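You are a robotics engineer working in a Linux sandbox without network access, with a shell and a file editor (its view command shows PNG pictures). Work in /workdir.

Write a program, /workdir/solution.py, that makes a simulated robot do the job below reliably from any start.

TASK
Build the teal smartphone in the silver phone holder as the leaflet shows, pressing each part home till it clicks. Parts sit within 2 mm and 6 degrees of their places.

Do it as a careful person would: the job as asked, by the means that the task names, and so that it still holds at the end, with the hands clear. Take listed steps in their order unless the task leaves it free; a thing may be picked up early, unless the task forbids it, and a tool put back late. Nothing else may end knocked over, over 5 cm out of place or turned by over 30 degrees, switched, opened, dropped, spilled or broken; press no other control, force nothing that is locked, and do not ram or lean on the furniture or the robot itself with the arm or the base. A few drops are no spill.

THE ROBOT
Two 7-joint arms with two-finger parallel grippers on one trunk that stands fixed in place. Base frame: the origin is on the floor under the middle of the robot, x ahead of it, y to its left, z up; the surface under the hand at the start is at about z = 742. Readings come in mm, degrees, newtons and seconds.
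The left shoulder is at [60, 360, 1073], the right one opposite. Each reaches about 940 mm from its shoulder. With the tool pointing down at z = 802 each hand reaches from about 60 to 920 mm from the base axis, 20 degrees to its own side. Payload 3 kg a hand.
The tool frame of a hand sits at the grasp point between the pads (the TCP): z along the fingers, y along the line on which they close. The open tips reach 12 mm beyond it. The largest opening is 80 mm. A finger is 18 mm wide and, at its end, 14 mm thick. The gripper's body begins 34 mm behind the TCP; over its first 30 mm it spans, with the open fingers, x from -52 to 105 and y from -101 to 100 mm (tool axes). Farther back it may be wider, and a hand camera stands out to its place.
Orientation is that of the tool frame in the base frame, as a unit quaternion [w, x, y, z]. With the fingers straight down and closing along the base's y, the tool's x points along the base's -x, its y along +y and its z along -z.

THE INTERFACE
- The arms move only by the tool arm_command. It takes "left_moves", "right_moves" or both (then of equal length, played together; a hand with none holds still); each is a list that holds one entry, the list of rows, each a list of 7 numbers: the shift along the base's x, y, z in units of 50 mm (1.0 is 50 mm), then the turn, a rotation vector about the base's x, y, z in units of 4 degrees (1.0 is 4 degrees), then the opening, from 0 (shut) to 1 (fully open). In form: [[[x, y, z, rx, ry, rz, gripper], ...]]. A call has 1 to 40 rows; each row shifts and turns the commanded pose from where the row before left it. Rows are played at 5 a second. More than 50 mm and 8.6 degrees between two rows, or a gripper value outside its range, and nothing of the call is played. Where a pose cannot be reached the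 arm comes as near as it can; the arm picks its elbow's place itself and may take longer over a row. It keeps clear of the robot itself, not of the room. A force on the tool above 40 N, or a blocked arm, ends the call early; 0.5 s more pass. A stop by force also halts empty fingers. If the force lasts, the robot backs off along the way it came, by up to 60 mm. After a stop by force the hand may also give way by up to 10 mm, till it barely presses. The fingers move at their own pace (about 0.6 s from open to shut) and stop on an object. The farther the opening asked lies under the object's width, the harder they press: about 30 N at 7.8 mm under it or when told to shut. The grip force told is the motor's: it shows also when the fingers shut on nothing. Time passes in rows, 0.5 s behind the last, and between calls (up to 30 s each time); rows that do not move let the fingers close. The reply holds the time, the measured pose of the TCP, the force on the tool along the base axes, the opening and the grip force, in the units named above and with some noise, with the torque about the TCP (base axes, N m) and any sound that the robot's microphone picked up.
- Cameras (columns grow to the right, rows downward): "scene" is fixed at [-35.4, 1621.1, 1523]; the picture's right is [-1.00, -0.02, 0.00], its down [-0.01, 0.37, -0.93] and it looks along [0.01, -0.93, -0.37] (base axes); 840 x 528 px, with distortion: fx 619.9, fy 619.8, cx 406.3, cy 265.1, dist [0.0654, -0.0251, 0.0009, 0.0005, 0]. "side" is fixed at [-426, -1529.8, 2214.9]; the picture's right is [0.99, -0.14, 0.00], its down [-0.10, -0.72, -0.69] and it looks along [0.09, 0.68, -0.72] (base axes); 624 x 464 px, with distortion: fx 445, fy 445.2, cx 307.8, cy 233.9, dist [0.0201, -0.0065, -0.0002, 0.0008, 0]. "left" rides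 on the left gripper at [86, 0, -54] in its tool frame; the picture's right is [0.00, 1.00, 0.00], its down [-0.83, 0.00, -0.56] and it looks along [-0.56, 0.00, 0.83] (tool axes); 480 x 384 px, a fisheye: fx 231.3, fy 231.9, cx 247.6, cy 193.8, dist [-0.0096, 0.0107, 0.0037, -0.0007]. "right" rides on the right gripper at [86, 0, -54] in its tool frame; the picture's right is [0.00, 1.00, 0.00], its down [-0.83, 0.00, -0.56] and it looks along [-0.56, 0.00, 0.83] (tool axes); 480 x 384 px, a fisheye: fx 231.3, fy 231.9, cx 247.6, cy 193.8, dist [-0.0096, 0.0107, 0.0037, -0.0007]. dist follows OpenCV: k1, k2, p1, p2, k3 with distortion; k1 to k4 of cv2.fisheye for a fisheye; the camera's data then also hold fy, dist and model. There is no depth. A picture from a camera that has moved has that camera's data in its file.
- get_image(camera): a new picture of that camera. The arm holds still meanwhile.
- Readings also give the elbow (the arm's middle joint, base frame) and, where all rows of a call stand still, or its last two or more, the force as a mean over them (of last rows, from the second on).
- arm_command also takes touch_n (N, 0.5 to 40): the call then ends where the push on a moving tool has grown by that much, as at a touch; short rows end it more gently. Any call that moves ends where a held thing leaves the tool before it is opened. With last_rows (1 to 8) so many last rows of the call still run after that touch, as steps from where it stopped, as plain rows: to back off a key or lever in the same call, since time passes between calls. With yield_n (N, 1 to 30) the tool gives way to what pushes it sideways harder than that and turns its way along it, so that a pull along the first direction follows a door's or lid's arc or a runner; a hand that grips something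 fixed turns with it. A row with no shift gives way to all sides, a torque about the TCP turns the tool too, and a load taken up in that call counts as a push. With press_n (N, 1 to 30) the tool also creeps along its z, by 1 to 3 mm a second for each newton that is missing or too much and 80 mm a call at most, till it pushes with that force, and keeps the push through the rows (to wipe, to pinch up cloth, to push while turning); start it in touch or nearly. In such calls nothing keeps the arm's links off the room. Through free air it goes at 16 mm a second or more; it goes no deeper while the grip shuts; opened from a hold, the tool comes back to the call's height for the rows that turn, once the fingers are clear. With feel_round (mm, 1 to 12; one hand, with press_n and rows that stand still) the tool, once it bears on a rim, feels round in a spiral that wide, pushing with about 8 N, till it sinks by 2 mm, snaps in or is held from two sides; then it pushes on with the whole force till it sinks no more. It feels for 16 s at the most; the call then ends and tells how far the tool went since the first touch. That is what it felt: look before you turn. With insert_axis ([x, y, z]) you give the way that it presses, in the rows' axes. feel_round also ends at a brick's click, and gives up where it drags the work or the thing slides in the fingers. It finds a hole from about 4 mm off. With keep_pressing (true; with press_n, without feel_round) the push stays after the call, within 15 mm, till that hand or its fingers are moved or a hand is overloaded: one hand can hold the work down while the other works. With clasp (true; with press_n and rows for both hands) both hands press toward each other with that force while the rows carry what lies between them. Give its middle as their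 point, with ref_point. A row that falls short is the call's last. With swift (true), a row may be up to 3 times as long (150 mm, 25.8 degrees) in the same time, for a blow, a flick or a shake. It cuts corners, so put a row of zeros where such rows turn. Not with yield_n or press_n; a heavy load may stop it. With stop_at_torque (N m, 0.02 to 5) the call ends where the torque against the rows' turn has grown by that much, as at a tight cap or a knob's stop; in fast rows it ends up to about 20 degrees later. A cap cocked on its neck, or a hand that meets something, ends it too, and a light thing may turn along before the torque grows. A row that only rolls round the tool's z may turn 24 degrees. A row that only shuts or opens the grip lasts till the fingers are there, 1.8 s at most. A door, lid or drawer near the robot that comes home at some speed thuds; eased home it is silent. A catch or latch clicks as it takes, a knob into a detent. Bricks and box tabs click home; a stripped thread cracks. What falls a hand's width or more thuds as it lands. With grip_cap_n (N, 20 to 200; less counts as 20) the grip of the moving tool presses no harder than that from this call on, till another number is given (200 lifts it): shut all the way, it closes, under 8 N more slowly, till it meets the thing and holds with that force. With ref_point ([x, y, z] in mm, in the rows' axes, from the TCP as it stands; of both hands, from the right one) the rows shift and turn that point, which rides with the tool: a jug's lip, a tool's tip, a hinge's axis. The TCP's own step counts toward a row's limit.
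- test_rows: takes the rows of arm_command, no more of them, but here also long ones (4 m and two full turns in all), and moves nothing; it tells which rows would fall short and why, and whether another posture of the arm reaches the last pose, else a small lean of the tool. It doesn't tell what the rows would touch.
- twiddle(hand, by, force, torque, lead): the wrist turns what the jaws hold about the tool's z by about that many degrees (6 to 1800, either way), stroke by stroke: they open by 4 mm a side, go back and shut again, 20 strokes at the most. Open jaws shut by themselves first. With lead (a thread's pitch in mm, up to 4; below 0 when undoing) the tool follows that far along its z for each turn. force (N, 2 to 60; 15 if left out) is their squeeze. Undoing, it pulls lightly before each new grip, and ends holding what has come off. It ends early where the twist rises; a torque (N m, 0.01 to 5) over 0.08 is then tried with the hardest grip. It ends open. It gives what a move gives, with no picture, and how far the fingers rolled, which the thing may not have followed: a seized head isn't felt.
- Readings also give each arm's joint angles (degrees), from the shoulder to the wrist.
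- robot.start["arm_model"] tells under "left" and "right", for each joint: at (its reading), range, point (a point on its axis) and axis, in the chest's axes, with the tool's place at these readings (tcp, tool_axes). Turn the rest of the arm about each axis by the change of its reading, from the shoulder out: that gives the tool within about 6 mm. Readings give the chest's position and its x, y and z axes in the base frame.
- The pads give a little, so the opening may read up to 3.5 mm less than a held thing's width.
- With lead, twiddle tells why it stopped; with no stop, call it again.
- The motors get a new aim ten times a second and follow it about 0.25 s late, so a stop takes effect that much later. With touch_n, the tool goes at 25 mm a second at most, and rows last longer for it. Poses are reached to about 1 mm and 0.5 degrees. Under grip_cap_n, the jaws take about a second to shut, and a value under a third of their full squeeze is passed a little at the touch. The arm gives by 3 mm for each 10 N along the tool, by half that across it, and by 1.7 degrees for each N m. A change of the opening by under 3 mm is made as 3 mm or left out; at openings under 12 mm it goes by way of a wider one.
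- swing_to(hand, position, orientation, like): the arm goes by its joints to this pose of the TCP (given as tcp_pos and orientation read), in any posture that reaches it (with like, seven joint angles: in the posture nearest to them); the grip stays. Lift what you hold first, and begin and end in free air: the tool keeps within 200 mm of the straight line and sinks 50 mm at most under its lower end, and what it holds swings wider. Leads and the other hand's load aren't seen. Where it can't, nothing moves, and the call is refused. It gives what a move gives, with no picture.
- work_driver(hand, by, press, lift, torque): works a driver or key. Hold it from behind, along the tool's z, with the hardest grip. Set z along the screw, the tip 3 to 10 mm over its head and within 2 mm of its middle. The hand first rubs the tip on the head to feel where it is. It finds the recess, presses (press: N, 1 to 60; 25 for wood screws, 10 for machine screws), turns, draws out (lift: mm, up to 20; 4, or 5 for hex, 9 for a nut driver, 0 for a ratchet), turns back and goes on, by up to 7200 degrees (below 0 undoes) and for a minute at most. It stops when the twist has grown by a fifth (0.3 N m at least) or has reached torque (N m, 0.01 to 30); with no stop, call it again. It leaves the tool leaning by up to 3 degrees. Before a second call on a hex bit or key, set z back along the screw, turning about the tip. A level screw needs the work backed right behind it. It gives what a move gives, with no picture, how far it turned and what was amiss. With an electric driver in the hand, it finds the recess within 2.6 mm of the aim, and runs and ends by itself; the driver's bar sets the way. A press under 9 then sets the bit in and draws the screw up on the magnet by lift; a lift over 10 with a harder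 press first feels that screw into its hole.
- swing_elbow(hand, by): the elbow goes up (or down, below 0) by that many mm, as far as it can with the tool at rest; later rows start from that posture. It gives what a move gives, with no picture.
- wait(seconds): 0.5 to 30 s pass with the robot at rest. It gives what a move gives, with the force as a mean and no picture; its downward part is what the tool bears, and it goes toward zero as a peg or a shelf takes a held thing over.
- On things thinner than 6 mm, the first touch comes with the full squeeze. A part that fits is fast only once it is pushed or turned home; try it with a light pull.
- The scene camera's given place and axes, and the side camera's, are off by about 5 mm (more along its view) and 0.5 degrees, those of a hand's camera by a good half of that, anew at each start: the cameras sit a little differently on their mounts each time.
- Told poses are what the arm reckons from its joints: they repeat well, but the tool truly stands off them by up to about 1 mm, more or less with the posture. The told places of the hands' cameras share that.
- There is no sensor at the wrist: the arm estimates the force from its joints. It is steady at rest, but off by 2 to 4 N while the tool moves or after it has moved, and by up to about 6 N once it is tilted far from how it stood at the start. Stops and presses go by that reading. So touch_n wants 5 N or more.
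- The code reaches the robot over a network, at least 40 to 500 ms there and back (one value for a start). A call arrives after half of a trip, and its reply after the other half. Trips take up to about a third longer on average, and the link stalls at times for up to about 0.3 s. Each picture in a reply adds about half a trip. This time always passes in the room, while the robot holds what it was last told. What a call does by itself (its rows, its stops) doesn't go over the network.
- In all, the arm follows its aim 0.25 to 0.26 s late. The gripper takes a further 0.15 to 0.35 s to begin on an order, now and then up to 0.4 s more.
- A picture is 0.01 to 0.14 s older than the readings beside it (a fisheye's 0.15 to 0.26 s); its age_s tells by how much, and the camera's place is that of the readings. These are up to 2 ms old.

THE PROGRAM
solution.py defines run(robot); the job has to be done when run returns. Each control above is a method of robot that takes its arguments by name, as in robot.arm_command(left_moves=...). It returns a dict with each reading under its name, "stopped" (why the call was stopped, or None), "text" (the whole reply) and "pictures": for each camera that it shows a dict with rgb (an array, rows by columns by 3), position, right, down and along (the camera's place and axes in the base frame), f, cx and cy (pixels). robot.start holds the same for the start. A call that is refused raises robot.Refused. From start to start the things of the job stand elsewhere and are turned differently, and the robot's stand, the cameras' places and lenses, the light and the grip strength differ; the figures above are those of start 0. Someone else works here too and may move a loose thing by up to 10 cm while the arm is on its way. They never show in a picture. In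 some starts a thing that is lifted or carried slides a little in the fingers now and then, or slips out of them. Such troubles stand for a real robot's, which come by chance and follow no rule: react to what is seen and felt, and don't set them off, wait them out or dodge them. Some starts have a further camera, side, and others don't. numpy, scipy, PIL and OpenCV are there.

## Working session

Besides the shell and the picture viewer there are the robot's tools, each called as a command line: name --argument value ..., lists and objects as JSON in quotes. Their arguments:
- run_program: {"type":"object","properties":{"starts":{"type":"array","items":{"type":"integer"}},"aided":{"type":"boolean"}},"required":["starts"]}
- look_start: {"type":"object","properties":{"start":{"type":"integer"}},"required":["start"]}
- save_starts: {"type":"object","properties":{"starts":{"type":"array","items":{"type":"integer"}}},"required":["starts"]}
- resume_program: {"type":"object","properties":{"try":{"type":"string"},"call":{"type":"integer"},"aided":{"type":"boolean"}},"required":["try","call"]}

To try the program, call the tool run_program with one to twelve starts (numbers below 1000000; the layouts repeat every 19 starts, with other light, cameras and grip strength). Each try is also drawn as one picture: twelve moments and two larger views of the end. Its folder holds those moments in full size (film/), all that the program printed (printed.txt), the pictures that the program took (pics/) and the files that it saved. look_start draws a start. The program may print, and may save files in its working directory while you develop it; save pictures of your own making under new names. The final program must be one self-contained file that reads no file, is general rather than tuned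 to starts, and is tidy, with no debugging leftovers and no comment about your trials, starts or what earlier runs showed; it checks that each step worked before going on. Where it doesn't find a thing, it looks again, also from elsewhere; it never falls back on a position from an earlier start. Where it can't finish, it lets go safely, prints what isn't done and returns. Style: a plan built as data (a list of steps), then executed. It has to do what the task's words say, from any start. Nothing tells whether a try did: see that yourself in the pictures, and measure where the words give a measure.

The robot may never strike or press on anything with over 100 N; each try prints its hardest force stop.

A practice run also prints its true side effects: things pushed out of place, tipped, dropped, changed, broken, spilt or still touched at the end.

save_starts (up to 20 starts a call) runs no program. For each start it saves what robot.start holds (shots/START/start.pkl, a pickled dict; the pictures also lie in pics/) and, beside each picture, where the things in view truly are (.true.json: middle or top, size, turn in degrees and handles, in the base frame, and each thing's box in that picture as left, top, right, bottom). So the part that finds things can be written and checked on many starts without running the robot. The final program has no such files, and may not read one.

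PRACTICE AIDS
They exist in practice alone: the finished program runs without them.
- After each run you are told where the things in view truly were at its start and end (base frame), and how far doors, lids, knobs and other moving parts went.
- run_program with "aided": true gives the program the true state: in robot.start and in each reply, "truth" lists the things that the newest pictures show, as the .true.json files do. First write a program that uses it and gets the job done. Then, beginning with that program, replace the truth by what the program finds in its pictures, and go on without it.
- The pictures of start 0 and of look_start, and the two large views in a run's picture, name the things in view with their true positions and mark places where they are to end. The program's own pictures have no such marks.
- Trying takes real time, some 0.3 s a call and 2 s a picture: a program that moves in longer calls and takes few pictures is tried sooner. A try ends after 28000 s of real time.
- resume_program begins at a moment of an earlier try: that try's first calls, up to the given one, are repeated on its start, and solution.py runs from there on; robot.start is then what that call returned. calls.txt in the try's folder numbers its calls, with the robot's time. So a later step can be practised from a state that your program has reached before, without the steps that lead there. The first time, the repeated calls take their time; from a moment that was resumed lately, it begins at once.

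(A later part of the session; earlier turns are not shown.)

```bash
cd /workdir/dev; wc -l src/*; cat src/a_head* src/b_geom* src/c_parts*
```

```text
   20 src/a_head.py
  162 src/b_geom.py
  174 src/c_parts.py
  248 src/d_fit.py
  211 src/e_search.py
  175 src/f_hand.py
  290 src/g_bench.py
  326 src/h_builder.py
 1606 total
"""Builds the teal smartphone in its holder, part by part, as the leaflet shows.

Every thing is described as a few coloured prisms. Its pose comes from drawing that
description into the hand cameras' pictures and fitting it to them. Each part is picked,
laid on its socket, checked there, and pressed with the fingertips till it is heard to snap.

Units are mm, degrees and newtons; poses are 4 x 4 matrices. A hand's pose has its origin
between the fingertips, z up the hand, y along the closing line and x away from its camera.
"""
import contextlib
import copy
import itertools
from collections import Counter, namedtuple
from dataclasses import dataclass, field

import cv2
import numpy as np
from numpy.linalg import inv as inverse
from scipy.optimize import least_squares, linprog
from scipy.spatial.transform import Rotation


# ---------------------------------------------------------------- poses

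def pose(x=0.0, y=0.0, z=0.0, yaw=0.0):
    c, s = np.cos(np.radians(yaw)), np.sin(np.radians(yaw))
    return np.array([[c, -s, 0, x], [s, c, 0, y], [0, 0, 1, z], [0, 0, 0, 1]], float)


def rigid(rotation, position=(0, 0, 0)):
    result = np.eye(4)
    result[:3, :3], result[:3, 3] = rotation, position
    return result


def turn(vector):
    return Rotation.from_rotvec(vector, degrees=True).as_matrix()


def nudged(frame, twist):
    """Shifts a frame and turns it about its own origin, both in its parent's axes."""
    return rigid(turn(twist[3:]) @ frame[:3, :3], frame[:3, 3] + twist[:3])


def twist_between(start, end):
    rotation = Rotation.from_matrix(end[:3, :3] @ start[:3, :3].T)
    return np.r_[end[:3, 3] - start[:3, 3], rotation.as_rotvec(degrees=True)]


def apply(frame, points):
    return np.asarray(points, float) @ frame[:3, :3].T + frame[:3, 3]


def yaw_of(frame):
    return np.degrees(np.arctan2(frame[1, 0] - frame[0, 1], frame[0, 0] + frame[1, 1]))


def tilt_of(frame):
    return np.degrees(np.arccos(np.clip(frame[2, 2], -1, 1)))


def levelled(frame):
    return pose(*frame[:3, 3], yaw_of(frame))


def raised(frame, height):
    return pose(z=height) @ frame


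def at_height(frame, z):
    return raised(frame, z - frame[2, 3])


def apart(one, other):
    """Distance of two frames, seen from above."""
    return float(np.hypot(*(one[:2, 3] - other[:2, 3])))


def wrapped(angle):
    return (angle + 180) % 360 - 180


def grid(xs, ys, zs):
    return np.stack(np.meshgrid(xs, ys, zs, indexing="ij"), axis=-1).reshape(-1, 3).astype(float)


# ---------------------------------------------------------------- shapes

Prism = namedtuple("Prism", "colour outline bottom top hole")


def rect(width, length, x=0.0, y=0.0, radius=0.0):
    """A rectangle's outline, counter-clockwise, with rounded corners."""
    points = []
    for quarter, (sx, sy) in enumerate([(1, 1), (-1, 1), (-1, -1), (1, -1)]):
        for angle in np.radians(90 * quarter + np.linspace(0, 90, min(4, int(radius + 1.5)))):
            points.append([x + sx * (width / 2 - radius) + radius * np.cos(angle),
                           y + sy * (length / 2 - radius) + radius * np.sin(angle)])
    return np.array(points)


def disc(diameter, x=0.0, y=0.0):
    angles = np.linspace(0, 2 * np.pi, 20 if diameter > 7 else 12, endpoint=False)
    return np.c_[x + diameter / 2 * np.cos(angles), y + diameter / 2 * np.sin(angles)]


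def solid(colour, outline, bottom, top, hole=None):
    return Prism(colour, np.asarray(outline, float), bottom, top, hole)


def mark(colour, outline, z, hole=None):
    return solid(colour, outline, z, z, hole)


def subdivided(outline, longest=18.0):
    """Adds points along long edges, which the fisheye bends."""
    ends = np.roll(outline, -1, axis=0)
    return np.concatenate([np.linspace(a, b, int(np.linalg.norm(b - a) / longest) + 1, endpoint=False)
                           for a, b in zip(outline, ends)])


def bounds(outline):
    """Middle and half size of the box round an outline."""
    low, high = outline.min(axis=0), outline.max(axis=0)
    return np.r_[low + high, high - low] / 2


class Shape:
    """Upright prisms, cut into layers that can be painted from the bottom up."""

    def __init__(self, prisms):
        levels = {p.top for p in prisms} | set(np.arange(2.0, 20.0, 2.0))
        self.lids, lid_points, walls, self.wall_faces = [], [], [], []
        for prism in prisms:
            rings = [subdivided(prism.outline)] + ([] if prism.hole is None else [subdivided(prism.hole[::-1])])
            spans = []
            for ring in rings:
                first = sum(map(len, lid_points))
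                spans.append(slice(first, first + len(ring)))
                lid_points.append(np.c_[ring, np.full(len(ring), prism.top)])
            self.lids.append((prism.top, prism.colour, spans))
            cuts = sorted({prism.bottom} | {z for z in levels if prism.bottom < z <= prism.top})
            for ring, (low, high) in itertools.product(rings, zip(cuts, cuts[1:])):
                for a, b in zip(ring, np.roll(ring, -1, axis=0)):
                    facing = round(np.arctan2(a[0] - b[0], b[1] - a[1]) / (np.pi / 2))
                    walls.append([[*a, low], [*b, low], [*b, high], [*a, high]])
                    self.wall_faces.append(((low + high) / 2, prism.colour, facing))
        self.lid_points, self.walls = np.concatenate(lid_points), np.array(walls)
        self.points = np.concatenate([self.lid_points, self.walls[:, 0]])
        self.height = self.points[:, 2].max()
        self.radius = np.linalg.norm(self.points[:, :2], axis=1).max()
        half = bounds(self.points[:, :2])[2:] - 1
        self.underside = grid(*(np.linspace(-h, h, int(h / 1.5) + 2) for h in half), [0])
        self.blocks = np.array([[*bounds(p.outline), p.top, *([0, 0] if p.hole is None else bounds(p.hole)[2:])]
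                                for p in prisms if p.top > p.bottom])

    def strokes(self, project, eye, size):
        """The faces turned to the eye that fall on a canvas: height, order, colour, facing and pixels."""
        along, sight = self.walls[:, 1] - self.walls[:, 0], eye - self.walls[:, :2].mean(axis=1)
        front = np.flatnonzero(along[:, 1] * sight[:, 0] > along[:, 0] * sight[:, 1])
        quads, lids = project(self.walls[front]), project(self.lid_points)
        shown = ((quads.max(axis=1) > 0) & (quads.min(axis=1) < size)).all(axis=1)
        quads, lids = np.round(quads * 16).astype(np.int32), np.round(lids * 16).astype(np.int32)
        distance = np.linalg.norm(sight[:, :2], axis=1)
        for index, quad in zip(front[shown], quads[shown]):
            height, colour, facing = self.wall_faces[index]
            yield height, -distance[index], colour, facing, [quad]
        for order, (height, colour, spans) in enumerate(self.lids):
            yield height, order, colour, None, [lids[span] for span in spans]

    def sideways(self, points):
        """How far each point, in the shape's own axes, lies beside each of its blocks."""
        offset = np.abs(points[:, None, :2] - self.blocks[:, :2])
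        in_hole = np.where(self.blocks[:, 5] > 0, (self.blocks[:, 5:] - offset).min(axis=2), -np.inf)
        return np.maximum((offset - self.blocks[:, 2:4]).max(axis=2), in_hole)

    def tops(self, points):
        return np.where(self.sideways(points) < 0, self.blocks[:, 4], 0).max(axis=1)

    def gaps(self, points):
        """How far the points stay from the shape. Room above it counts double."""
        return np.maximum(self.sideways(points), 2 * (points[:, None, 2] - self.blocks[:, 4])).min(axis=1)


# ---------------------------------------------------------------- the things of the job

COLOURS = dict(
    ground=(140, 135, 110), silver=(140, 148, 148), steel=(130, 138, 135), white=(188, 193, 180), screw=(170, 175, 180),
    frame=(98, 105, 108), rim=(102, 110, 110), foil=(52, 56, 55), text=(105, 110, 108), label=(115, 103, 50),
    black=(27, 30, 28), rubber=(40, 44, 44), plastic=(38, 40, 39), glass=(24, 28, 31), lens=(41, 55, 92),
    yellow=(180, 152, 40), gold=(175, 148, 48), brass=(148, 125, 58), amber=(112, 82, 36), copper=(145, 95, 58),
    red=(138, 48, 34), green=(46, 80, 55), teal=(42, 120, 125), blue=(48, 63, 95), cobalt=(44, 70, 120))
SIDE_SHADE = 0.45
BOARD_TOP, RIM_TOP = 1.3, 2.55
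PAD_TOP, FRAME_FLOOR, COVER_TOP, RING_FLOOR = 14.0, 3.3, 10.0, 10.5

# Where a part is gripped and pressed: middle, size, the lowest and highest point for the fingertips,
# and the hand's yaws that close on it (0 closes along the part's y).
Handle = namedtuple("Handle", "x y width length low top yaws")


@dataclass(eq=False)
class Part:
    name: str
    shape: Shape
    handle: Handle = None
    symmetry: int = 1

    @property
    def small(self):
        return self.shape.radius < 15

    def likes(self, frame):
        """All poses in which the part looks and fits as in this one."""
        return [frame @ pose(yaw=360 * k / self.symmetry) for k in range(self.symmetry)]


@dataclass(eq=False)
class Thing:
    """A part at a pose, with the holds that have failed on it there. While it is not sure which part it is,
    the merits tell how well each kind of part explains its pictures."""
    part: Part
    pose: np.ndarray
    merits: dict = field(default_factory=dict)
    fumbles: list = field(default_factory=list)

    def points(self):
        return apply(self.pose, self.part.shape.points)

    def gaps(self, points):
        return self.part.shape.gaps(apply(inverse(self.pose), points))

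    def tops(self, points):
        """How high it stands under each point."""
        local = apply(inverse(self.pose), points)
        local[:, 2] = self.part.shape.tops(local)
        return np.where(local[:, 2] > 0, apply(self.pose, local)[:, 2], 0)


def module(name, colour, width, length, height, *marks):
    """A small block with marks on its top."""
    prisms = [solid(colour, rect(width, length, radius=0.8), 0, height)] + [mark(c, o, height) for c, o in marks]
    handle = Handle(0, 0, width, length, 1.3, height, (0, 90))
    return Part(name, Shape(prisms), handle, 4 if width == length else 2)


def button(name, colour, diameter, height, *marks):
    """A small round part with marks on its top."""
    prisms = [solid(colour, disc(diameter), 0, height)] + [mark(c, o, height) for c, o in marks]
    return Part(name, Shape(prisms), Handle(0, 0, diameter, diameter, 1.3, height, (0,)), 24)


def socket(colour, width, length, x, y):
    return solid(colour, rect(width + 2.5, length + 2.5, x, y), BOARD_TOP, RIM_TOP, rect(width + 0.95, length + 0.95, x, y))


def vents(spacing):
    return [("black", disc(1.1, x, y)) for x in (-spacing, spacing) for y in (-4, 0, 4)]


def holder_prisms():
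    prisms = [solid("silver", rect(93.7, 179.2, radius=7.2), 1.3, 8.45), solid("rubber", rect(43.6, 111.2), 8.45, PAD_TOP),
              mark("yellow", [[-11, 76.8], [11, 76.8], [0, 87.7]], 8.45)]
    for sx, sy in itertools.product((-1, 1), repeat=2):
        prisms += [solid("black", rect(4.84, 23.84, sx * 32.86, sy * 63.18), 8.45, 17.8),
                   solid("black", rect(17, 4.84, sx * 21.94, sy * 72.68), 8.45, 17.8),
                   solid("screw", disc(6.5, sx * 40.6, sy * 83.65), 8.45, 10.8)]
    return prisms


def frame_prisms():
    outline = rect(60, 140, radius=7.7)
    return [solid("glass", outline, 0, 1.7), solid("frame", outline, 1.7, FRAME_FLOOR),
            solid("rim", rect(56.25, 136.1, radius=5.7), FRAME_FLOOR, 5.6, rect(53.8, 133.7, radius=4.7)),
            *[solid("rim", rect(53.8, 0.7, 0, y), FRAME_FLOOR, 4.6) for y in (-42.4, 14.1, 57.85)],
            *[solid("rim", rect(0.7, 8.7, x, 62.5), FRAME_FLOOR, 4.6) for x in (-8.55, 8.55)],
            *[solid("gold", rect(10, 5.8, x, 62.4), FRAME_FLOOR, 3.9) for x in (-16, 16)],
            mark("foil", rect(44, 46, 0, -13.8, 2.5), FRAME_FLOOR), mark("copper", rect(30, 12, 0, 27.9, 1.5), FRAME_FLOOR)]


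def cover_prisms():
    prisms = [solid("teal", rect(60, 140, radius=7.8), 0, COVER_TOP),
              solid("teal", disc(17.6, 0, 16), COVER_TOP, 11.65, disc(15.8, 0, 16))]
    for x in (-16, 0, 16):
        prisms += [solid("steel", disc(14.8, x, 46.7), COVER_TOP, 11.65, disc(12.5, x, 46.7)),
                   mark("plastic", disc(8.8, x, 46.7), COVER_TOP)]
    return prisms


HOLDER = Part("phone holder", Shape(holder_prisms()))
REST = Part("board rest", Shape([solid("black", rect(270, 28.6), 0, 4),
                                 *[solid("rubber", rect(270, 7.5, 0, y), 4, 11) for y in (-10.55, 10.55)]]), symmetry=2)
LEAFLET = Part("leaflet", Shape([solid("white", rect(310, 420, 155, 0), -3, 0)]))
FRAME = Part("phone frame", Shape(frame_prisms()), Handle(0, 0, 60, 140, 1.3, 3.3, (90, 270)))
COVER = Part("back cover", Shape(cover_prisms()), Handle(0, -4, 60, 130, 3, COVER_TOP, (90, 270)))
CHARGING_BOARD = Part("charging board", Shape([
    solid("blue", rect(52.5, 23.1, radius=4), 0, BOARD_TOP), socket("black", 17, 15, -14.45, 0),
    socket("black", 8, 14, 9.63, 0), socket("black", 7, 13, 20.1, 0),
    solid("silver", rect(7.5, 12.4, 0, -4.4), BOARD_TOP, 5.4)]), Handle(0, -4.4, 7.5, 12.4, 3.1, 5.4, (0, 90, 180, 270)))
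MAIN_BOARD = Part("main board", Shape([
    solid("green", rect(52.8, 41.4, radius=2.5), 0, BOARD_TOP), socket("black", 13, 13, -16, 10.5),
    socket("black", 11, 11, 0, 10.5), socket("black", 11, 14, 16, 10.5), socket("steel", 16, 14, -15.6, -10.4),
    socket("steel", 13, 14, 16, -10.4), solid("silver", rect(10, 14, 0.5, -10), BOARD_TOP, 6),
    mark("rubber", rect(6.8, 5.9, 0.5, -11.9), 6)]), Handle(0.5, -10, 10, 14, 3.2, 6, (0, 90, 180, 270)))
BATTERY = Part("battery", Shape([
    solid("plastic", rect(52, 54, radius=2), 0, 6), mark("yellow", rect(52, 9.7, 0, 22.15, 1), 6),
    mark("text", rect(8, 8, 0, -20), 6), mark("text", rect(33, 4.5, 0, 8.5), 6),
    mark("label", rect(29, 4, 0, -10.3), 6)]), Handle(0, 0, 52, 54, 1.8, 6, (90, 270)))
EARPIECE = module("earpiece", "white", 15, 7.4, 6, ("black", rect(10.75, 3.6, radius=1.2)))
RADIO_SHIELD = module("radio shield", "steel", 13, 14, 4.1, *vents(3.5))
PROCESSOR_SHIELD = module("processor shield", "copper", 16, 14, 4.1, *vents(5))
MAIN_CAMERA = module("main camera", "plastic", 13, 13, 6.8, ("steel", disc(9.6)), ("glass", disc(6.5)), ("lens", disc(3.2)))
WIDE_CAMERA = module("wide camera", "brass", 11, 11, 6.15, ("black", disc(9.3)), ("lens", disc(3)))
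ZOOM_CAMERA = module("zoom camera", "cobalt", 11, 14, 6.75, ("black", disc(9.3)), ("lens", disc(3)))
LOUDSPEAKER = module("loudspeaker", "plastic", 17, 15, 6.05,
                     ("silver", rect(13.2, 11.2, radius=2.5)), ("plastic", rect(10.2, 8.2, radius=1.5)))
VIBRATION_UNIT = module("vibration unit", "steel", 8, 14, 4.9, ("amber", rect(5, 8, radius=0.8)))
HEADPHONE_PORT = module("headphone port", "red", 7, 13, 5.4, *[("gold", rect(4, 1.55, 0, y)) for y in (-4, 0, 4)])
LENS_CAP = button("lens cap", "black", 12, 3.8, ("steel", disc(11.2)), ("glass", disc(7.6)), ("lens", disc(3.5)))
READER = button("fingerprint reader", "white", 15, 3.7, ("brass", disc(12)), ("white", disc(11)))

LARGE_PARTS = (COVER, FRAME, REST, MAIN_BOARD, BATTERY, CHARGING_BOARD)
SMALL_PARTS = (EARPIECE, RADIO_SHIELD, PROCESSOR_SHIELD, MAIN_CAMERA, WIDE_CAMERA, ZOOM_CAMERA, LOUDSPEAKER,
               VIBRATION_UNIT, HEADPHONE_PORT, LENS_CAP, READER)


# ---------------------------------------------------------------- the plan

# A part goes to a place on its parent. With a brace, one fingertip holds the phone down at that
# point of the parent while the other presses: a press beyond the holder's pad would tip it.
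Step = namedtuple("Step", "part parent place snaps brace", defaults=(True, None))


def build_plan():
    """The leaflet's panels in order. Within a panel, parts that need more finger room come first."""
    return [
        Step(FRAME, HOLDER, pose(0, 0, PAD_TOP), snaps=False),
        Step(CHARGING_BOARD, FRAME, pose(0, -54.65, FRAME_FLOOR)),
        Step(MAIN_BOARD, FRAME, pose(0, 36, FRAME_FLOOR)),
        Step(EARPIECE, FRAME, pose(0, 62.5, FRAME_FLOOR), brace=(0, 24)),
        Step(RADIO_SHIELD, MAIN_BOARD, pose(16, -10.4, BOARD_TOP)),
        Step(PROCESSOR_SHIELD, MAIN_BOARD, pose(-15.6, -10.4, BOARD_TOP)),
        Step(WIDE_CAMERA, MAIN_BOARD, pose(0, 10.5, BOARD_TOP)),
        Step(MAIN_CAMERA, MAIN_BOARD, pose(-16, 10.5, BOARD_TOP)),
        Step(ZOOM_CAMERA, MAIN_BOARD, pose(16, 10.5, BOARD_TOP)),
        Step(LOUDSPEAKER, CHARGING_BOARD, pose(-14.45, 0, BOARD_TOP)),
        Step(VIBRATION_UNIT, CHARGING_BOARD, pose(9.63, 0, BOARD_TOP)),
        Step(HEADPHONE_PORT, CHARGING_BOARD, pose(20.1, 0, BOARD_TOP)),
        Step(BATTERY, FRAME, pose(0, -14.15, FRAME_FLOOR)),
        Step(COVER, FRAME, pose(0, 0, FRAME_FLOOR)),
        *[Step(LENS_CAP, COVER, pose(x, 46.7, RING_FLOOR)) for x in (0, -16, 16)],
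        Step(READER, COVER, pose(0, 16, RING_FLOOR)),
    ]


STOCK = Counter(step.part for step in build_plan())
```

```bash
cd /workdir/dev; cat src/d_fit* src/e_search*
```

```text
# ---------------------------------------------------------------- fitting things to pictures

LENS_FIELD = 1.0
COLOUR_STIFFNESS = 0.3
NOISE_FACTOR = 20
FAINT_EDGE = 0.05
OPPONENTS = np.array([[0.58, 0.58, 0.58], [1.8, -1.8, 0], [1.0, 1.0, -2.0]], np.float32).T

Match = namedtuple("Match", "normal pull score likeness")
Fit = namedtuple("Fit", "pose score likeness normal")


def finger_corners(opening):
    """The corners of each finger's tip and of its flaring root, in the hand's axes."""
    for side in (-1, 1):
        edges = side * (opening / 2 + np.array([0, 14, 7, 28]))
        yield grid((-9.5, 9.5), edges[:2], (0, 19))
        yield np.r_[grid((-10, 10), edges[1:3], (15,)), grid((-11, 11), edges[2:], (33, 50))]


class View:
    """A hand camera's picture, with the poses of hand and camera and the pixels that show the room."""

    def __init__(self, picture, hand, opening, correction, tint):
        self.rgb = (picture["rgb"] * tint).astype(np.float32)
        self.focal = np.array([picture["f"], picture["fy"]])
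        self.centre = np.array([picture["cx"], picture["cy"]])
        self.bend = np.r_[np.asarray(picture["dist"])[::-1], 1.0]
        axes = Rotation.from_matrix(np.transpose([picture["right"], picture["down"], picture["along"]]))
        self.hand, self.camera = hand, rigid(axes.as_matrix(), picture["position"]) @ correction
        pixels = np.indices(self.rgb.shape[:2])[::-1].transpose(1, 2, 0)
        rays = self.rays(pixels) @ hand[:3, :3]
        in_field = np.linalg.norm((pixels - self.centre) / self.focal, axis=2) < LENS_FIELD
        self.clear = in_field & (rays[..., 0] < -2.05 * rays[..., 2])
        for corners in finger_corners(opening):
            self.clear &= ~self.outline(apply(hand, corners), 3)

    def project(self, points):
        local = (points - self.camera[:3, 3]) @ self.camera[:3, :3]
        off_axis = np.maximum(np.hypot(local[..., 0], local[..., 1]), 1e-9)
        angle = np.arctan2(off_axis, local[..., 2])
        scale = angle * np.polyval(self.bend, np.minimum(angle, 1.5) ** 2) / off_axis
        return local[..., :2] * scale[..., None] * self.focal + self.centre

    def rays(self, pixels):
        flat = (pixels - self.centre) / self.focal
        angle = bent = np.maximum(np.hypot(flat[..., 0], flat[..., 1]), 1e-9)
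        for _ in range(3):
            angle = bent / np.polyval(self.bend, angle ** 2)
        local = np.concatenate([flat * (np.sin(angle) / bent)[..., None], np.cos(angle)[..., None]], axis=-1)
        return local @ self.camera[:3, :3].T

    def on_plane(self, pixels, frame, z):
        """Where the pixels' rays meet the plane at height z of a frame."""
        rays, eye = self.rays(pixels), self.camera[:3, 3]
        reach = (z - (eye - frame[:3, 3]) @ frame[:3, 2]) / np.minimum(rays @ frame[:3, 2], -1e-3)
        return eye + rays * reach[..., None]

    def outline(self, points, margin):
        """Mask of the points' convex hull in the picture."""
        mask = np.zeros(self.rgb.shape[:2], np.uint8)
        hull = cv2.convexHull(np.round(self.project(points)).astype(np.int32))
        cv2.fillPoly(mask, [hull], 1)
        cv2.polylines(mask, [hull], True, 1, 2 * margin)
        return mask > 0

    def painted(self, things):
        return paint(things, (), np.array(self.clear.shape[::-1]), self.project, self.camera[:3, 3])

    def imagined(self, things):
        """The picture that those things alone would give."""
        canvas, faces = self.painted(things)
        return smoothed(usual_colours(faces)[canvas], 0.8)

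    def without(self, things, margin):
        """The same view with the pixels that show those things ruled out."""
        view = copy.copy(self)
        view.clear = self.clear & (cv2.dilate(self.painted(things)[0], np.ones((2 * margin + 1,) * 2)) == 0)
        return view

    def share_seen(self, points):
        pixels = np.clip(self.project(points).astype(int), -1, self.clear.shape[::-1]) + 1
        return float(np.pad(self.clear, 1)[pixels[:, 1], pixels[:, 0]].mean())


def paint(things, backdrop, size, project, eye):
    """A picture of face numbers, and each number's face: its colour, its facing and whether it is of the things."""
    strokes, faces = [], {("ground", None, False): 0}
    for thing in [*backdrop, *things]:
        shape, frame = thing.part.shape, thing.pose
        corners = project(apply(frame, shape.points[::3]))
        if (corners.max(axis=0) < -size / 2).any() or (corners.min(axis=0) > 1.5 * size).any():
            continue
        base = frame[2, 3] + (shape.points[:, :2] @ frame[2, :2]).max()
        quarters, own = round((yaw_of(frame) - yaw_of(things[0].pose)) / 90), thing in things
        for height, order, colour, facing, rings in shape.strokes(
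                lambda points: project(apply(frame, points)), apply(inverse(frame), eye), size):
            face = colour, None if facing is None else (facing + quarters) % 4, own
            strokes.append((base + height, order, faces.setdefault(face, len(faces)), rings))
    canvas = np.zeros(size[::-1], np.uint8)
    for _, _, number, rings in sorted(strokes, key=lambda stroke: stroke[:2]):
        cv2.fillPoly(canvas, rings, number, cv2.LINE_8, 4)
    return canvas, list(faces)


def usual_colours(faces):
    return np.array([np.multiply(COLOURS[colour], 1.0 if facing is None else SIDE_SHADE)
                     for colour, facing, _ in faces], np.float32)


def coverage(view, things, backdrop, around, margin):
    """The window round some points, the faces that show in it, and each face's share of each pixel."""
    pixels = view.project(around)
    low = np.maximum(np.floor(pixels.min(axis=0)).astype(int) - margin, 0)
    high = np.minimum(np.ceil(pixels.max(axis=0)).astype(int) + margin, view.clear.shape[::-1])
    width, height = high - low
    if min(width, height) < 2 * margin:
        return None
    fine = 3 if width * height > 10000 else 5
    canvas, faces = paint(things, backdrop, (high - low) * fine,
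                          lambda points: (view.project(points) - low + 0.5) * fine - 0.5, view.camera[:3, 3])
    shown = np.bincount(canvas.ravel(), minlength=len(faces)) > 0
    cells = np.add.outer(np.arange(height * fine) // fine * width, np.arange(width * fine) // fine)
    counts = np.bincount((cells * shown.sum() + (np.cumsum(shown) - 1)[canvas]).ravel(), minlength=width * height * shown.sum())
    shares = counts.reshape(height, width, -1).astype(np.float32) / fine ** 2
    return np.s_[low[1]:high[1], low[0]:high[0]], list(itertools.compress(faces, shown)), shares


def smoothed(stack, sigma):
    return cv2.GaussianBlur(stack, (2 * int(2.5 * sigma + 0.5) + 1,) * 2, sigma).reshape(stack.shape) if sigma else stack


def compare(view, things, backdrop=(), soften=0.0, focus=None):
    """How things agree with a picture, and which twist about the first of them would improve that.

    The pixels near their edges count, or all within the hull of the focus points. The score is the share
    of the picture's detail that is explained when each face may take any colour, so that the light matters
    little; the likeness is that share when each face has its usual colour.
    """
    reach = int(4 + 2 * soften)
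    points = np.concatenate([thing.points() for thing in things])
    drawn = coverage(view, things, backdrop, points if focus is None else focus, reach + 2)
    if drawn is None:
        return None
    window, faces, shares = drawn
    own = np.array([face[2] for face in faces])
    body = shares[..., own].sum(axis=2, keepdims=True)
    if focus is None:
        tones = shares @ (own * np.arange(1, len(faces) + 1)).astype(np.float32)
        flat = cv2.morphologyEx(tones, cv2.MORPH_GRADIENT, np.ones((2, 2))) < 0.2
        used = view.clear[window] & (cv2.distanceTransform(flat.astype(np.uint8), cv2.DIST_L2, 3) < reach)
    else:
        used = view.clear[window] & view.outline(focus, 1)[window]
    if used.sum() < 40 or not own.any():
        return None
    blur = float(np.hypot(0.8, soften))
    basis = smoothed(np.dstack([shares, smoothed(body, 3.0) * (1 - body)]), blur)
    weight, box = used.astype(np.float32)[..., None], (2 * reach + 1,) * 2
    spread = cv2.blur(weight, box)[used][:, None]

    def detail(stack):
        return stack[used] - cv2.blur(stack * weight, box).reshape(stack.shape)[used] / spread

    picture, pattern = detail(smoothed(view.rgb[window], soften)), detail(basis)
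    usual = np.r_[usual_colours(faces), [np.multiply(COLOURS["ground"], -0.3)]].astype(np.float32)
    expected, seen = pattern @ usual @ OPPONENTS, picture @ OPPONENTS
    gain = float(np.clip((expected * seen).sum() / ((expected ** 2).sum() + 1), 0.45, 1.8))
    likeness = 1 - float(((seen - gain * expected) ** 2).sum() / ((seen ** 2).sum() + 1))
    trust, ridge = np.ones((len(picture), 1), np.float32), COLOUR_STIFFNESS * np.eye(len(usual))
    for _ in range(2):
        weighted = pattern * trust
        gram = inverse(weighted.T @ pattern + ridge)
        colours = (gram @ (weighted.T @ picture + COLOUR_STIFFNESS * gain * usual)).astype(np.float32)
        error = picture - pattern @ colours
        misfit = (error ** 2).mean(axis=1, keepdims=True)
        trust = 1 / (1 + misfit / (9 * np.median(misfit) + 4))
    score = 1 - float((error ** 2).sum() / ((picture ** 2).sum() + 1))

    model, frame = basis @ colours, things[0].pose
    moves = np.minimum(8 * smoothed(body, blur), 1)
    slopes = detail(moves * np.dstack([np.gradient(model, axis=1), np.gradient(model, axis=0)]))
    rows, columns = np.nonzero(used)
    depth = 0.7 * apply(inverse(frame), points)[:, 2].max()
    spots = view.on_plane(np.c_[columns + window[1].start, rows + window[0].start], frame, depth)
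    here = view.project(spots)
    shifts = np.stack([view.project(spots + 0.1 * axis) - here for axis in np.eye(3)], axis=2) * 10
    turns = np.cross((spots - frame[:3, 3])[:, None], shifts) * np.radians(1)
    flow = np.concatenate([shifts, turns], axis=2).astype(np.float32)
    change = -(slopes[:, :3, None] * flow[:, None, 0] + slopes[:, 3:, None] * flow[:, None, 1])
    absorbed = ((pattern * trust).T @ change.reshape(len(change), -1)).reshape(-1, 3, 6)
    trusted = (change * trust[..., None]).reshape(-1, 6)
    normal = trusted.T @ change.reshape(-1, 6) - sum(absorbed[:, c].T @ gram @ absorbed[:, c] for c in range(3))
    noise = NOISE_FACTOR * (float((trust * misfit).mean()) + 1) * (1 + soften) ** 2
    return Match(normal / noise, trusted.T @ error.ravel() / noise, score, likeness)


def tones_of(rgb):
    """How colours differ from that of the bare mat, in lightness and two hues."""
    return np.log((rgb + 20) / np.add(COLOURS["ground"], 20)).astype(np.float32) @ OPPONENTS


def edges_of(rgb):
    slopes = np.dstack(np.gradient(tones_of(smoothed(rgb, 1.0)), axis=(0, 1)))
    return slopes / np.hypot(np.linalg.norm(slopes, axis=2, keepdims=True), FAINT_EDGE)


def slide(before, after, thing):
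    """By how many rows of pixels a held thing has moved between two views of the same hand.
    The light on it changes on the way, so its colours and its edges both have to show the move."""
    rows, columns = np.nonzero(before.outline(thing.points(), 0) & before.clear)
    shifts = np.arange(-12, 13)
    moved = np.clip(rows + shifts[:, None], 0, len(after.rgb) - 1), columns
    change = np.log((after.rgb[moved] + 20) / (before.rgb[rows, columns] + 20))
    colour_misfit = np.abs((change - np.median(change, axis=(1, 2), keepdims=True)) @ OPPONENTS).mean(axis=(1, 2))
    old, new = edges_of(before.rgb)[rows, columns], edges_of(after.rgb)[moved]
    edge_match = ((old * new).sum(axis=2) ** 2).sum(axis=1) / np.linalg.norm((new ** 2).sum(axis=2), axis=1)
    return np.abs(shifts[[colour_misfit.argmin(), edge_match.argmax()]]).min()


def carried(things, frame):
    """The things moved together, so that the first comes to the frame."""
    motion = frame @ inverse(things[0].pose)
    return [Thing(thing.part, motion @ thing.pose) for thing in things]


def fit(views, things, slack, backdrop=(), softens=(2.0, 1.0, 0.0), expected=None):
    """Refines the pose of things that move together, in all views at once.

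    The slack tells how far each of the six freedoms may be from the expected pose, in that pose's axes.
    """
    frame = things[0].pose
    expected = frame if expected is None else expected
    axes = np.kron(np.eye(2), expected[:3, :3])
    prior = axes @ np.diag(1 / np.square(slack)) @ axes.T
    for soften in softens:
        for _ in range(8):
            matches = [match for view in views if (match := compare(view, carried(things, frame), backdrop, soften))]
            if not matches:
                return Fit(things[0].pose, 0.0, 0.0, np.zeros((6, 6)))
            normal = sum(match.normal for match in matches)
            step = np.linalg.solve(normal + prior, sum(match.pull for match in matches) + prior @ twist_between(frame, expected))
            size = np.linalg.norm(step[:3]) + np.radians(np.linalg.norm(step[3:])) * things[0].part.shape.radius
            frame = nudged(frame, step * min(1.0, (1.5 + 1.5 * soften) / max(size, 1e-9)))
            if size < 0.07 + 0.15 * soften:
                break
    return Fit(frame, float(np.mean([m.score for m in matches])), float(np.mean([m.likeness for m in matches])), normal)


# ---------------------------------------------------------------- searching pictures

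TABLE = 742.0
LEAFLET_LEAN = 58.0
MOUNT_PLAY = np.array([3, 3, 3, 0.3, 0.3, 0.3])
FIXED = 0.01
SPECK_STRENGTH = 0.045
LEAST_MERIT, LEAST_GAIN = 0.55, 0.15

Sighting = namedtuple("Sighting", "merit pose")


def merit_of(sighting):
    return sighting.merit


class Chart:
    """Views put together as seen from straight above, on the plane of a level frame. Rows run along its y."""

    def __init__(self, views, frame, width, length, pixel):
        xs, ys = (np.arange(-size / 2, size / 2, pixel) for size in (width, length))
        self.views, self.frame, self.pixel = views, frame, pixel
        self.spots = apply(frame, grid(xs, ys, [0])).reshape(len(xs), len(ys), 3).transpose(1, 0, 2)
        self.maps, self.weights = [], []
        for view in views:
            self.maps.append(np.ascontiguousarray(view.project(self.spots), np.float32))
            clear = cv2.remap(view.clear.astype(np.float32), self.maps[-1], None, cv2.INTER_LINEAR) > 0.99
            self.weights.append(clear * (150 ** 2 / ((self.spots - view.camera[:3, 3]) ** 2).sum(axis=2)) ** 6)
        self.seen = sum(self.weights) > 0
        self.tones = self.merged(view.rgb for view in views)

    def merged(self, pictures):
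        """The chart's tones from one picture for each view. The nearest camera counts most."""
        total = sum(cv2.remap(smoothed(rgb, 0.3 * (self.pixel - 1)), pixels, None, cv2.INTER_LINEAR) * weight[..., None]
                    for rgb, pixels, weight in zip(pictures, self.maps, self.weights))
        return tones_of(total / np.maximum(sum(self.weights), 1e-30)[..., None]) * self.seen[..., None]

    def pattern(self, part, yaw):
        """The tones that a part would have on the chart, and where it would cover it."""
        fine, size = 3, 2 * int(part.shape.radius / self.pixel) + 11
        canvas, faces = paint([Thing(part, pose(yaw=yaw))], (), np.full(2, size * fine),
                              lambda points: (points @ self.frame[:3, :2] / self.pixel + size / 2) * fine - 0.5, np.array([0, 0, 1e6]))
        rgb = cv2.resize(usual_colours(faces)[canvas], (size, size), interpolation=cv2.INTER_AREA)
        mask = (canvas[1::fine, 1::fine] > 0).astype(np.float32)
        return tones_of(smoothed(rgb, 0.8)) * mask[..., None], mask

    def peaks(self, values, least):
        """Rows and columns of the values' local peaks, the highest first."""
        spacing = 2 * int(10 / self.pixel) + 1
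        found = np.argwhere((values == cv2.dilate(values, np.ones((spacing, spacing)))) & (values > least) & self.seen)
        return sorted(map(tuple, found), key=lambda peak: -values[peak])

    def sightings(self, part, known):
        """The poses in which the part explains the chart better than the known things alone, the best first."""
        unexplained = ((self.tones - self.merged(view.imagined(known) for view in self.views)) ** 2).sum(axis=2)
        power, yaws, scores = (self.tones ** 2).sum(axis=2), np.arange(0, 360 / part.symmetry, 6), []
        for yaw in yaws:
            pattern, mask = self.pattern(part, yaw)
            before = cv2.filter2D(unexplained, -1, mask)
            after = (cv2.filter2D(power, -1, mask) + (pattern ** 2).sum()
                     - 2 * sum(cv2.filter2D(self.tones[..., c], -1, pattern[..., c]) for c in range(3)))
            around = cv2.filter2D(unexplained, -1, cv2.dilate(mask, np.ones((7, 7))) - mask)
            scores.append((before - after) / (before + after + around))
        best, which = np.max(scores, axis=0), np.argmax(scores, axis=0)
        return [Sighting(best[peak], pose(*self.spots[peak], yaws[which[peak]])) for peak in self.peaks(best, 0.05)]

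    def specks(self):
        """Spots where something small stands out from all that surrounds it."""
        coded = np.clip(self.tones * (30, 90, 90) + 128, 0, 255).astype(np.uint8)
        contrast = (coded.astype(np.float32) - cv2.medianBlur(coded, 2 * int(22 / self.pixel) + 1)) / 60
        strength = smoothed(np.minimum(np.linalg.norm(contrast, axis=2), 0.5) * self.seen, 3 / self.pixel)
        radius = round(14 / self.pixel)
        ring = cv2.circle(np.zeros((2 * radius + 1,) * 2, np.uint8), (radius, radius), radius, 1)
        return [self.spots[peak] for peak in self.peaks(strength - cv2.dilate(strength, ring), SPECK_STRENGTH)]

    def mat(self):
        """The outline of the largest stretch in the mat's colour."""
        tones = smoothed(self.tones, 1.5)
        bare = self.seen & (np.abs(tones[..., 1:]) < 0.15).all(axis=2) & (tones[..., 0] > -0.9)
        bare = cv2.morphologyEx(bare.astype(np.uint8), cv2.MORPH_OPEN, np.ones((5, 5)))
        labels = cv2.connectedComponents(bare)[1]
        return cv2.convexHull(self.spots[labels == np.bincount(labels[labels > 0]).argmax(), :2].astype(np.float32))


def best_views(views, thing, count=2):
    """The nearest views that show most of a thing."""
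    points = thing.points()[::4]
    ranked = sorted(((view.share_seen(points) ** 2 / np.linalg.norm(view.camera[:3, 3] - thing.pose[:3, 3]), index)
                     for index, view in enumerate(views)), reverse=True)
    return [views[index] for worth, index in ranked[:count] if worth > 0.5 * ranked[0][0]]


def resting(part, frame, supports):
    """The pose in which the part comes to lie when it is lowered from a level frame onto the things and the table."""
    local = part.shape.underside
    tops = np.max([np.full(len(local), TABLE), *(thing.tops(apply(frame, local)) for thing in supports)], axis=0)
    slopes = (-0.7, 0.7)
    z, along_x, along_y = linprog([1, 0, 0], -np.c_[np.ones(len(local)), local[:, :2]], -tops, bounds=[(TABLE, None), slopes, slopes]).x
    return pose(*frame[:2, 3], z, yaw_of(frame)) @ rigid(turn(np.degrees(np.arctan([along_y, -along_x, 0]))))


def buried(part, frame, known):
    """Whether a small part at that pose would be inside one of the known things."""
    return part.small and any(thing.tops(frame[None, :3, 3])[0] > frame[2, 3] + 1.8 for thing in known)


def surroundings(part, frame):
    """Points that span a little more than the part at that pose."""
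    return apply(frame, part.shape.points * (1.2, 1.2, 1))


def judged(views, things, known, focus, soften=0.0):
    """The first thing's pose, with how well the things explain all pixels in the focus."""
    matches = [match for view in views if (match := compare(view, things, known, soften, focus))]
    return Sighting(float(np.mean([match.score + match.likeness for match in matches] or [0])), things[0].pose)


def lying_pose(views, part, sighted, known):
    """Fits a part sighted at some level: on the table and on the things there, and turned either way round.
    The merit is nil where the known things alone explain the pictures as well."""
    views = best_views(views, Thing(part, sighted))
    if not views:
        return Sighting(0.0, sighted)

    def at_level(z):
        spot = views[0].on_plane(views[0].project(sighted[:3, 3]), np.eye(4), z + 0.7 * part.shape.height)
        return pose(*spot[:2], z, yaw_of(sighted))

    def fitted(start):
        z, tilt = FIXED if start[2, 3] < TABLE + 0.5 else 2, FIXED if part.small or tilt_of(start) < 1 else 4
        found = fit(views, [Thing(part, start)], (8, 8, z, tilt, tilt, 8), known, (1.5, 0.0) if part.small else (4.0, 2.0, 0.0))
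        return Sighting(-np.inf, start) if buried(part, found.pose, known) else judged(views, [Thing(part, found.pose)], known, focus)

    level = resting(part, sighted, known)[2, 3]
    starts = [at_level(TABLE)] + [resting(part, at_level(level), known)] * bool(level > TABLE + 1)
    focus = np.concatenate([surroundings(part, start) for start in starts])
    best = max(map(fitted, starts), key=merit_of)
    width, length = bounds(part.shape.points[:, :2])[2:]
    turns = [] if part.symmetry > 1 else [90, 180, 270] if 0.7 < width / length < 1.4 else [180]
    best = max([best, *(fitted(best.pose @ pose(yaw=yaw)) for yaw in turns)], key=merit_of)
    return best if best.merit > judged(views, known, (), focus).merit + LEAST_GAIN else best._replace(merit=0.0)


def identify(views, frame):
    """The small thing near a level frame, with the merit and pose of each kind of part that it might be."""
    merits, kinds = {}, SMALL_PARTS
    for _ in range(2):
        focus = apply(frame, np.r_[np.c_[disc(28), np.zeros(20)], np.c_[disc(28), np.full(20, 7)]])
        for part in kinds:
            turned = [Thing(part, pose(*frame[:3, 3], yaw)) for yaw in np.arange(0, 360 / part.symmetry, 30)]
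            start = max(turned, key=lambda thing: judged(views, [thing], (), focus, 1.0).merit)
            found = fit(views, [start], (4, 4, FIXED, FIXED, FIXED, 20), softens=(1.5, 0.0))
            seen = np.mean([view.share_seen(apply(found.pose, part.shape.points)) for view in views])
            merits[part] = Sighting(seen * judged(views, [Thing(part, found.pose)], (), focus).merit, found.pose)
        kinds = sorted(merits, key=lambda part: -merits[part].merit)[:4]
        frame = merits[kinds[0]].pose
    return Thing(kinds[0], frame, merits)


def mat_tint(views):
    """The gains that give the mat, which covers most of the table in front of the robot, its usual colour."""
    chart = Chart(views, pose(560, -50, TABLE), 300, 600, 3)
    ground = np.array(COLOURS["ground"])
    return ground / ((ground + 20) * np.exp(np.median(chart.tones[chart.seen], axis=0) @ inverse(OPPONENTS)) - 20)


def find_holder(views):
    sightings = Chart(views, pose(600, -50, TABLE + 9), 560, 760, 3).sightings(HOLDER, [])[:3]
    fits = [fit(views, [Thing(HOLDER, at_height(sighting.pose, TABLE))], (10, 10, FIXED, FIXED, FIXED, 8)) for sighting in sightings]
    return max([Sighting(0.0, None), *(Sighting(found.score + found.likeness, found.pose) for found in fits)], key=merit_of)


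def find_leaflet(views, holder):
    """The leaflet's foot is a long edge from mat to white beyond the top of the holder."""
    edges = []
    for yaw in np.arange(-24, 25, 2):
        chart = Chart(views, holder.pose @ pose(yaw=yaw) @ pose(y=190), 1000, 220, 2.5)
        white = chart.tones @ np.float32([0.5, 0, -0.7])
        step = np.clip(white[4:] - white[:-4], -0.1, 0.3) * chart.seen[4:] * chart.seen[:-4]
        step *= np.exp(-(chart.tones[:-4] ** 2 @ np.float32([1, 10, 10])))
        strength = cv2.blur(step, (int(420 / chart.pixel), 1), borderType=cv2.BORDER_CONSTANT)
        row, column = np.unravel_index(strength.argmax(), strength.shape)
        edges.append((strength.max(), *chart.spots[row + 2, column], yaw_of(chart.frame) + 90))
    strength, *foot = max(edges)
    return Sighting(strength, pose(*foot) @ rigid(turn([0, -LEAFLET_LEAN, 0])))


def calibrate(views, holder):
    """The correction of a camera's mount with which all its views agree on the holder, and the holder's pose."""
    correction, place = np.eye(4), holder.pose
    for softens in ((4.0, 2.0, 1.0), (1.0, 0.0)):
        sights = []
        for view in views:
            found = fit([view], [Thing(HOLDER, place)], (8, 8, 3, 0.6, 0.6, 3), softens=softens)
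            values, vectors = np.linalg.eigh(found.normal)
            root = np.sqrt(np.maximum(values, 0))[:, None] * vectors.T
            sights.append((view.camera, inverse(view.camera) @ found.pose, root))

        def errors(x):
            misses = [root @ twist_between(camera @ nudged(np.eye(4), x[:6]) @ seen, pose(x[6], x[7], TABLE, x[8]))
                      for camera, seen, root in sights]
            return np.concatenate([*misses, twist_between(np.eye(4), correction @ nudged(np.eye(4), x[:6])) / MOUNT_PLAY])

        best = least_squares(errors, np.r_[np.zeros(6), place[:2, 3], yaw_of(place)], loss="soft_l1", f_scale=2).x
        change, place = nudged(np.eye(4), best[:6]), pose(best[6], best[7], TABLE, best[8])
        correction = correction @ change
        for view in views:
            view.camera = view.camera @ change
    return correction, place
```

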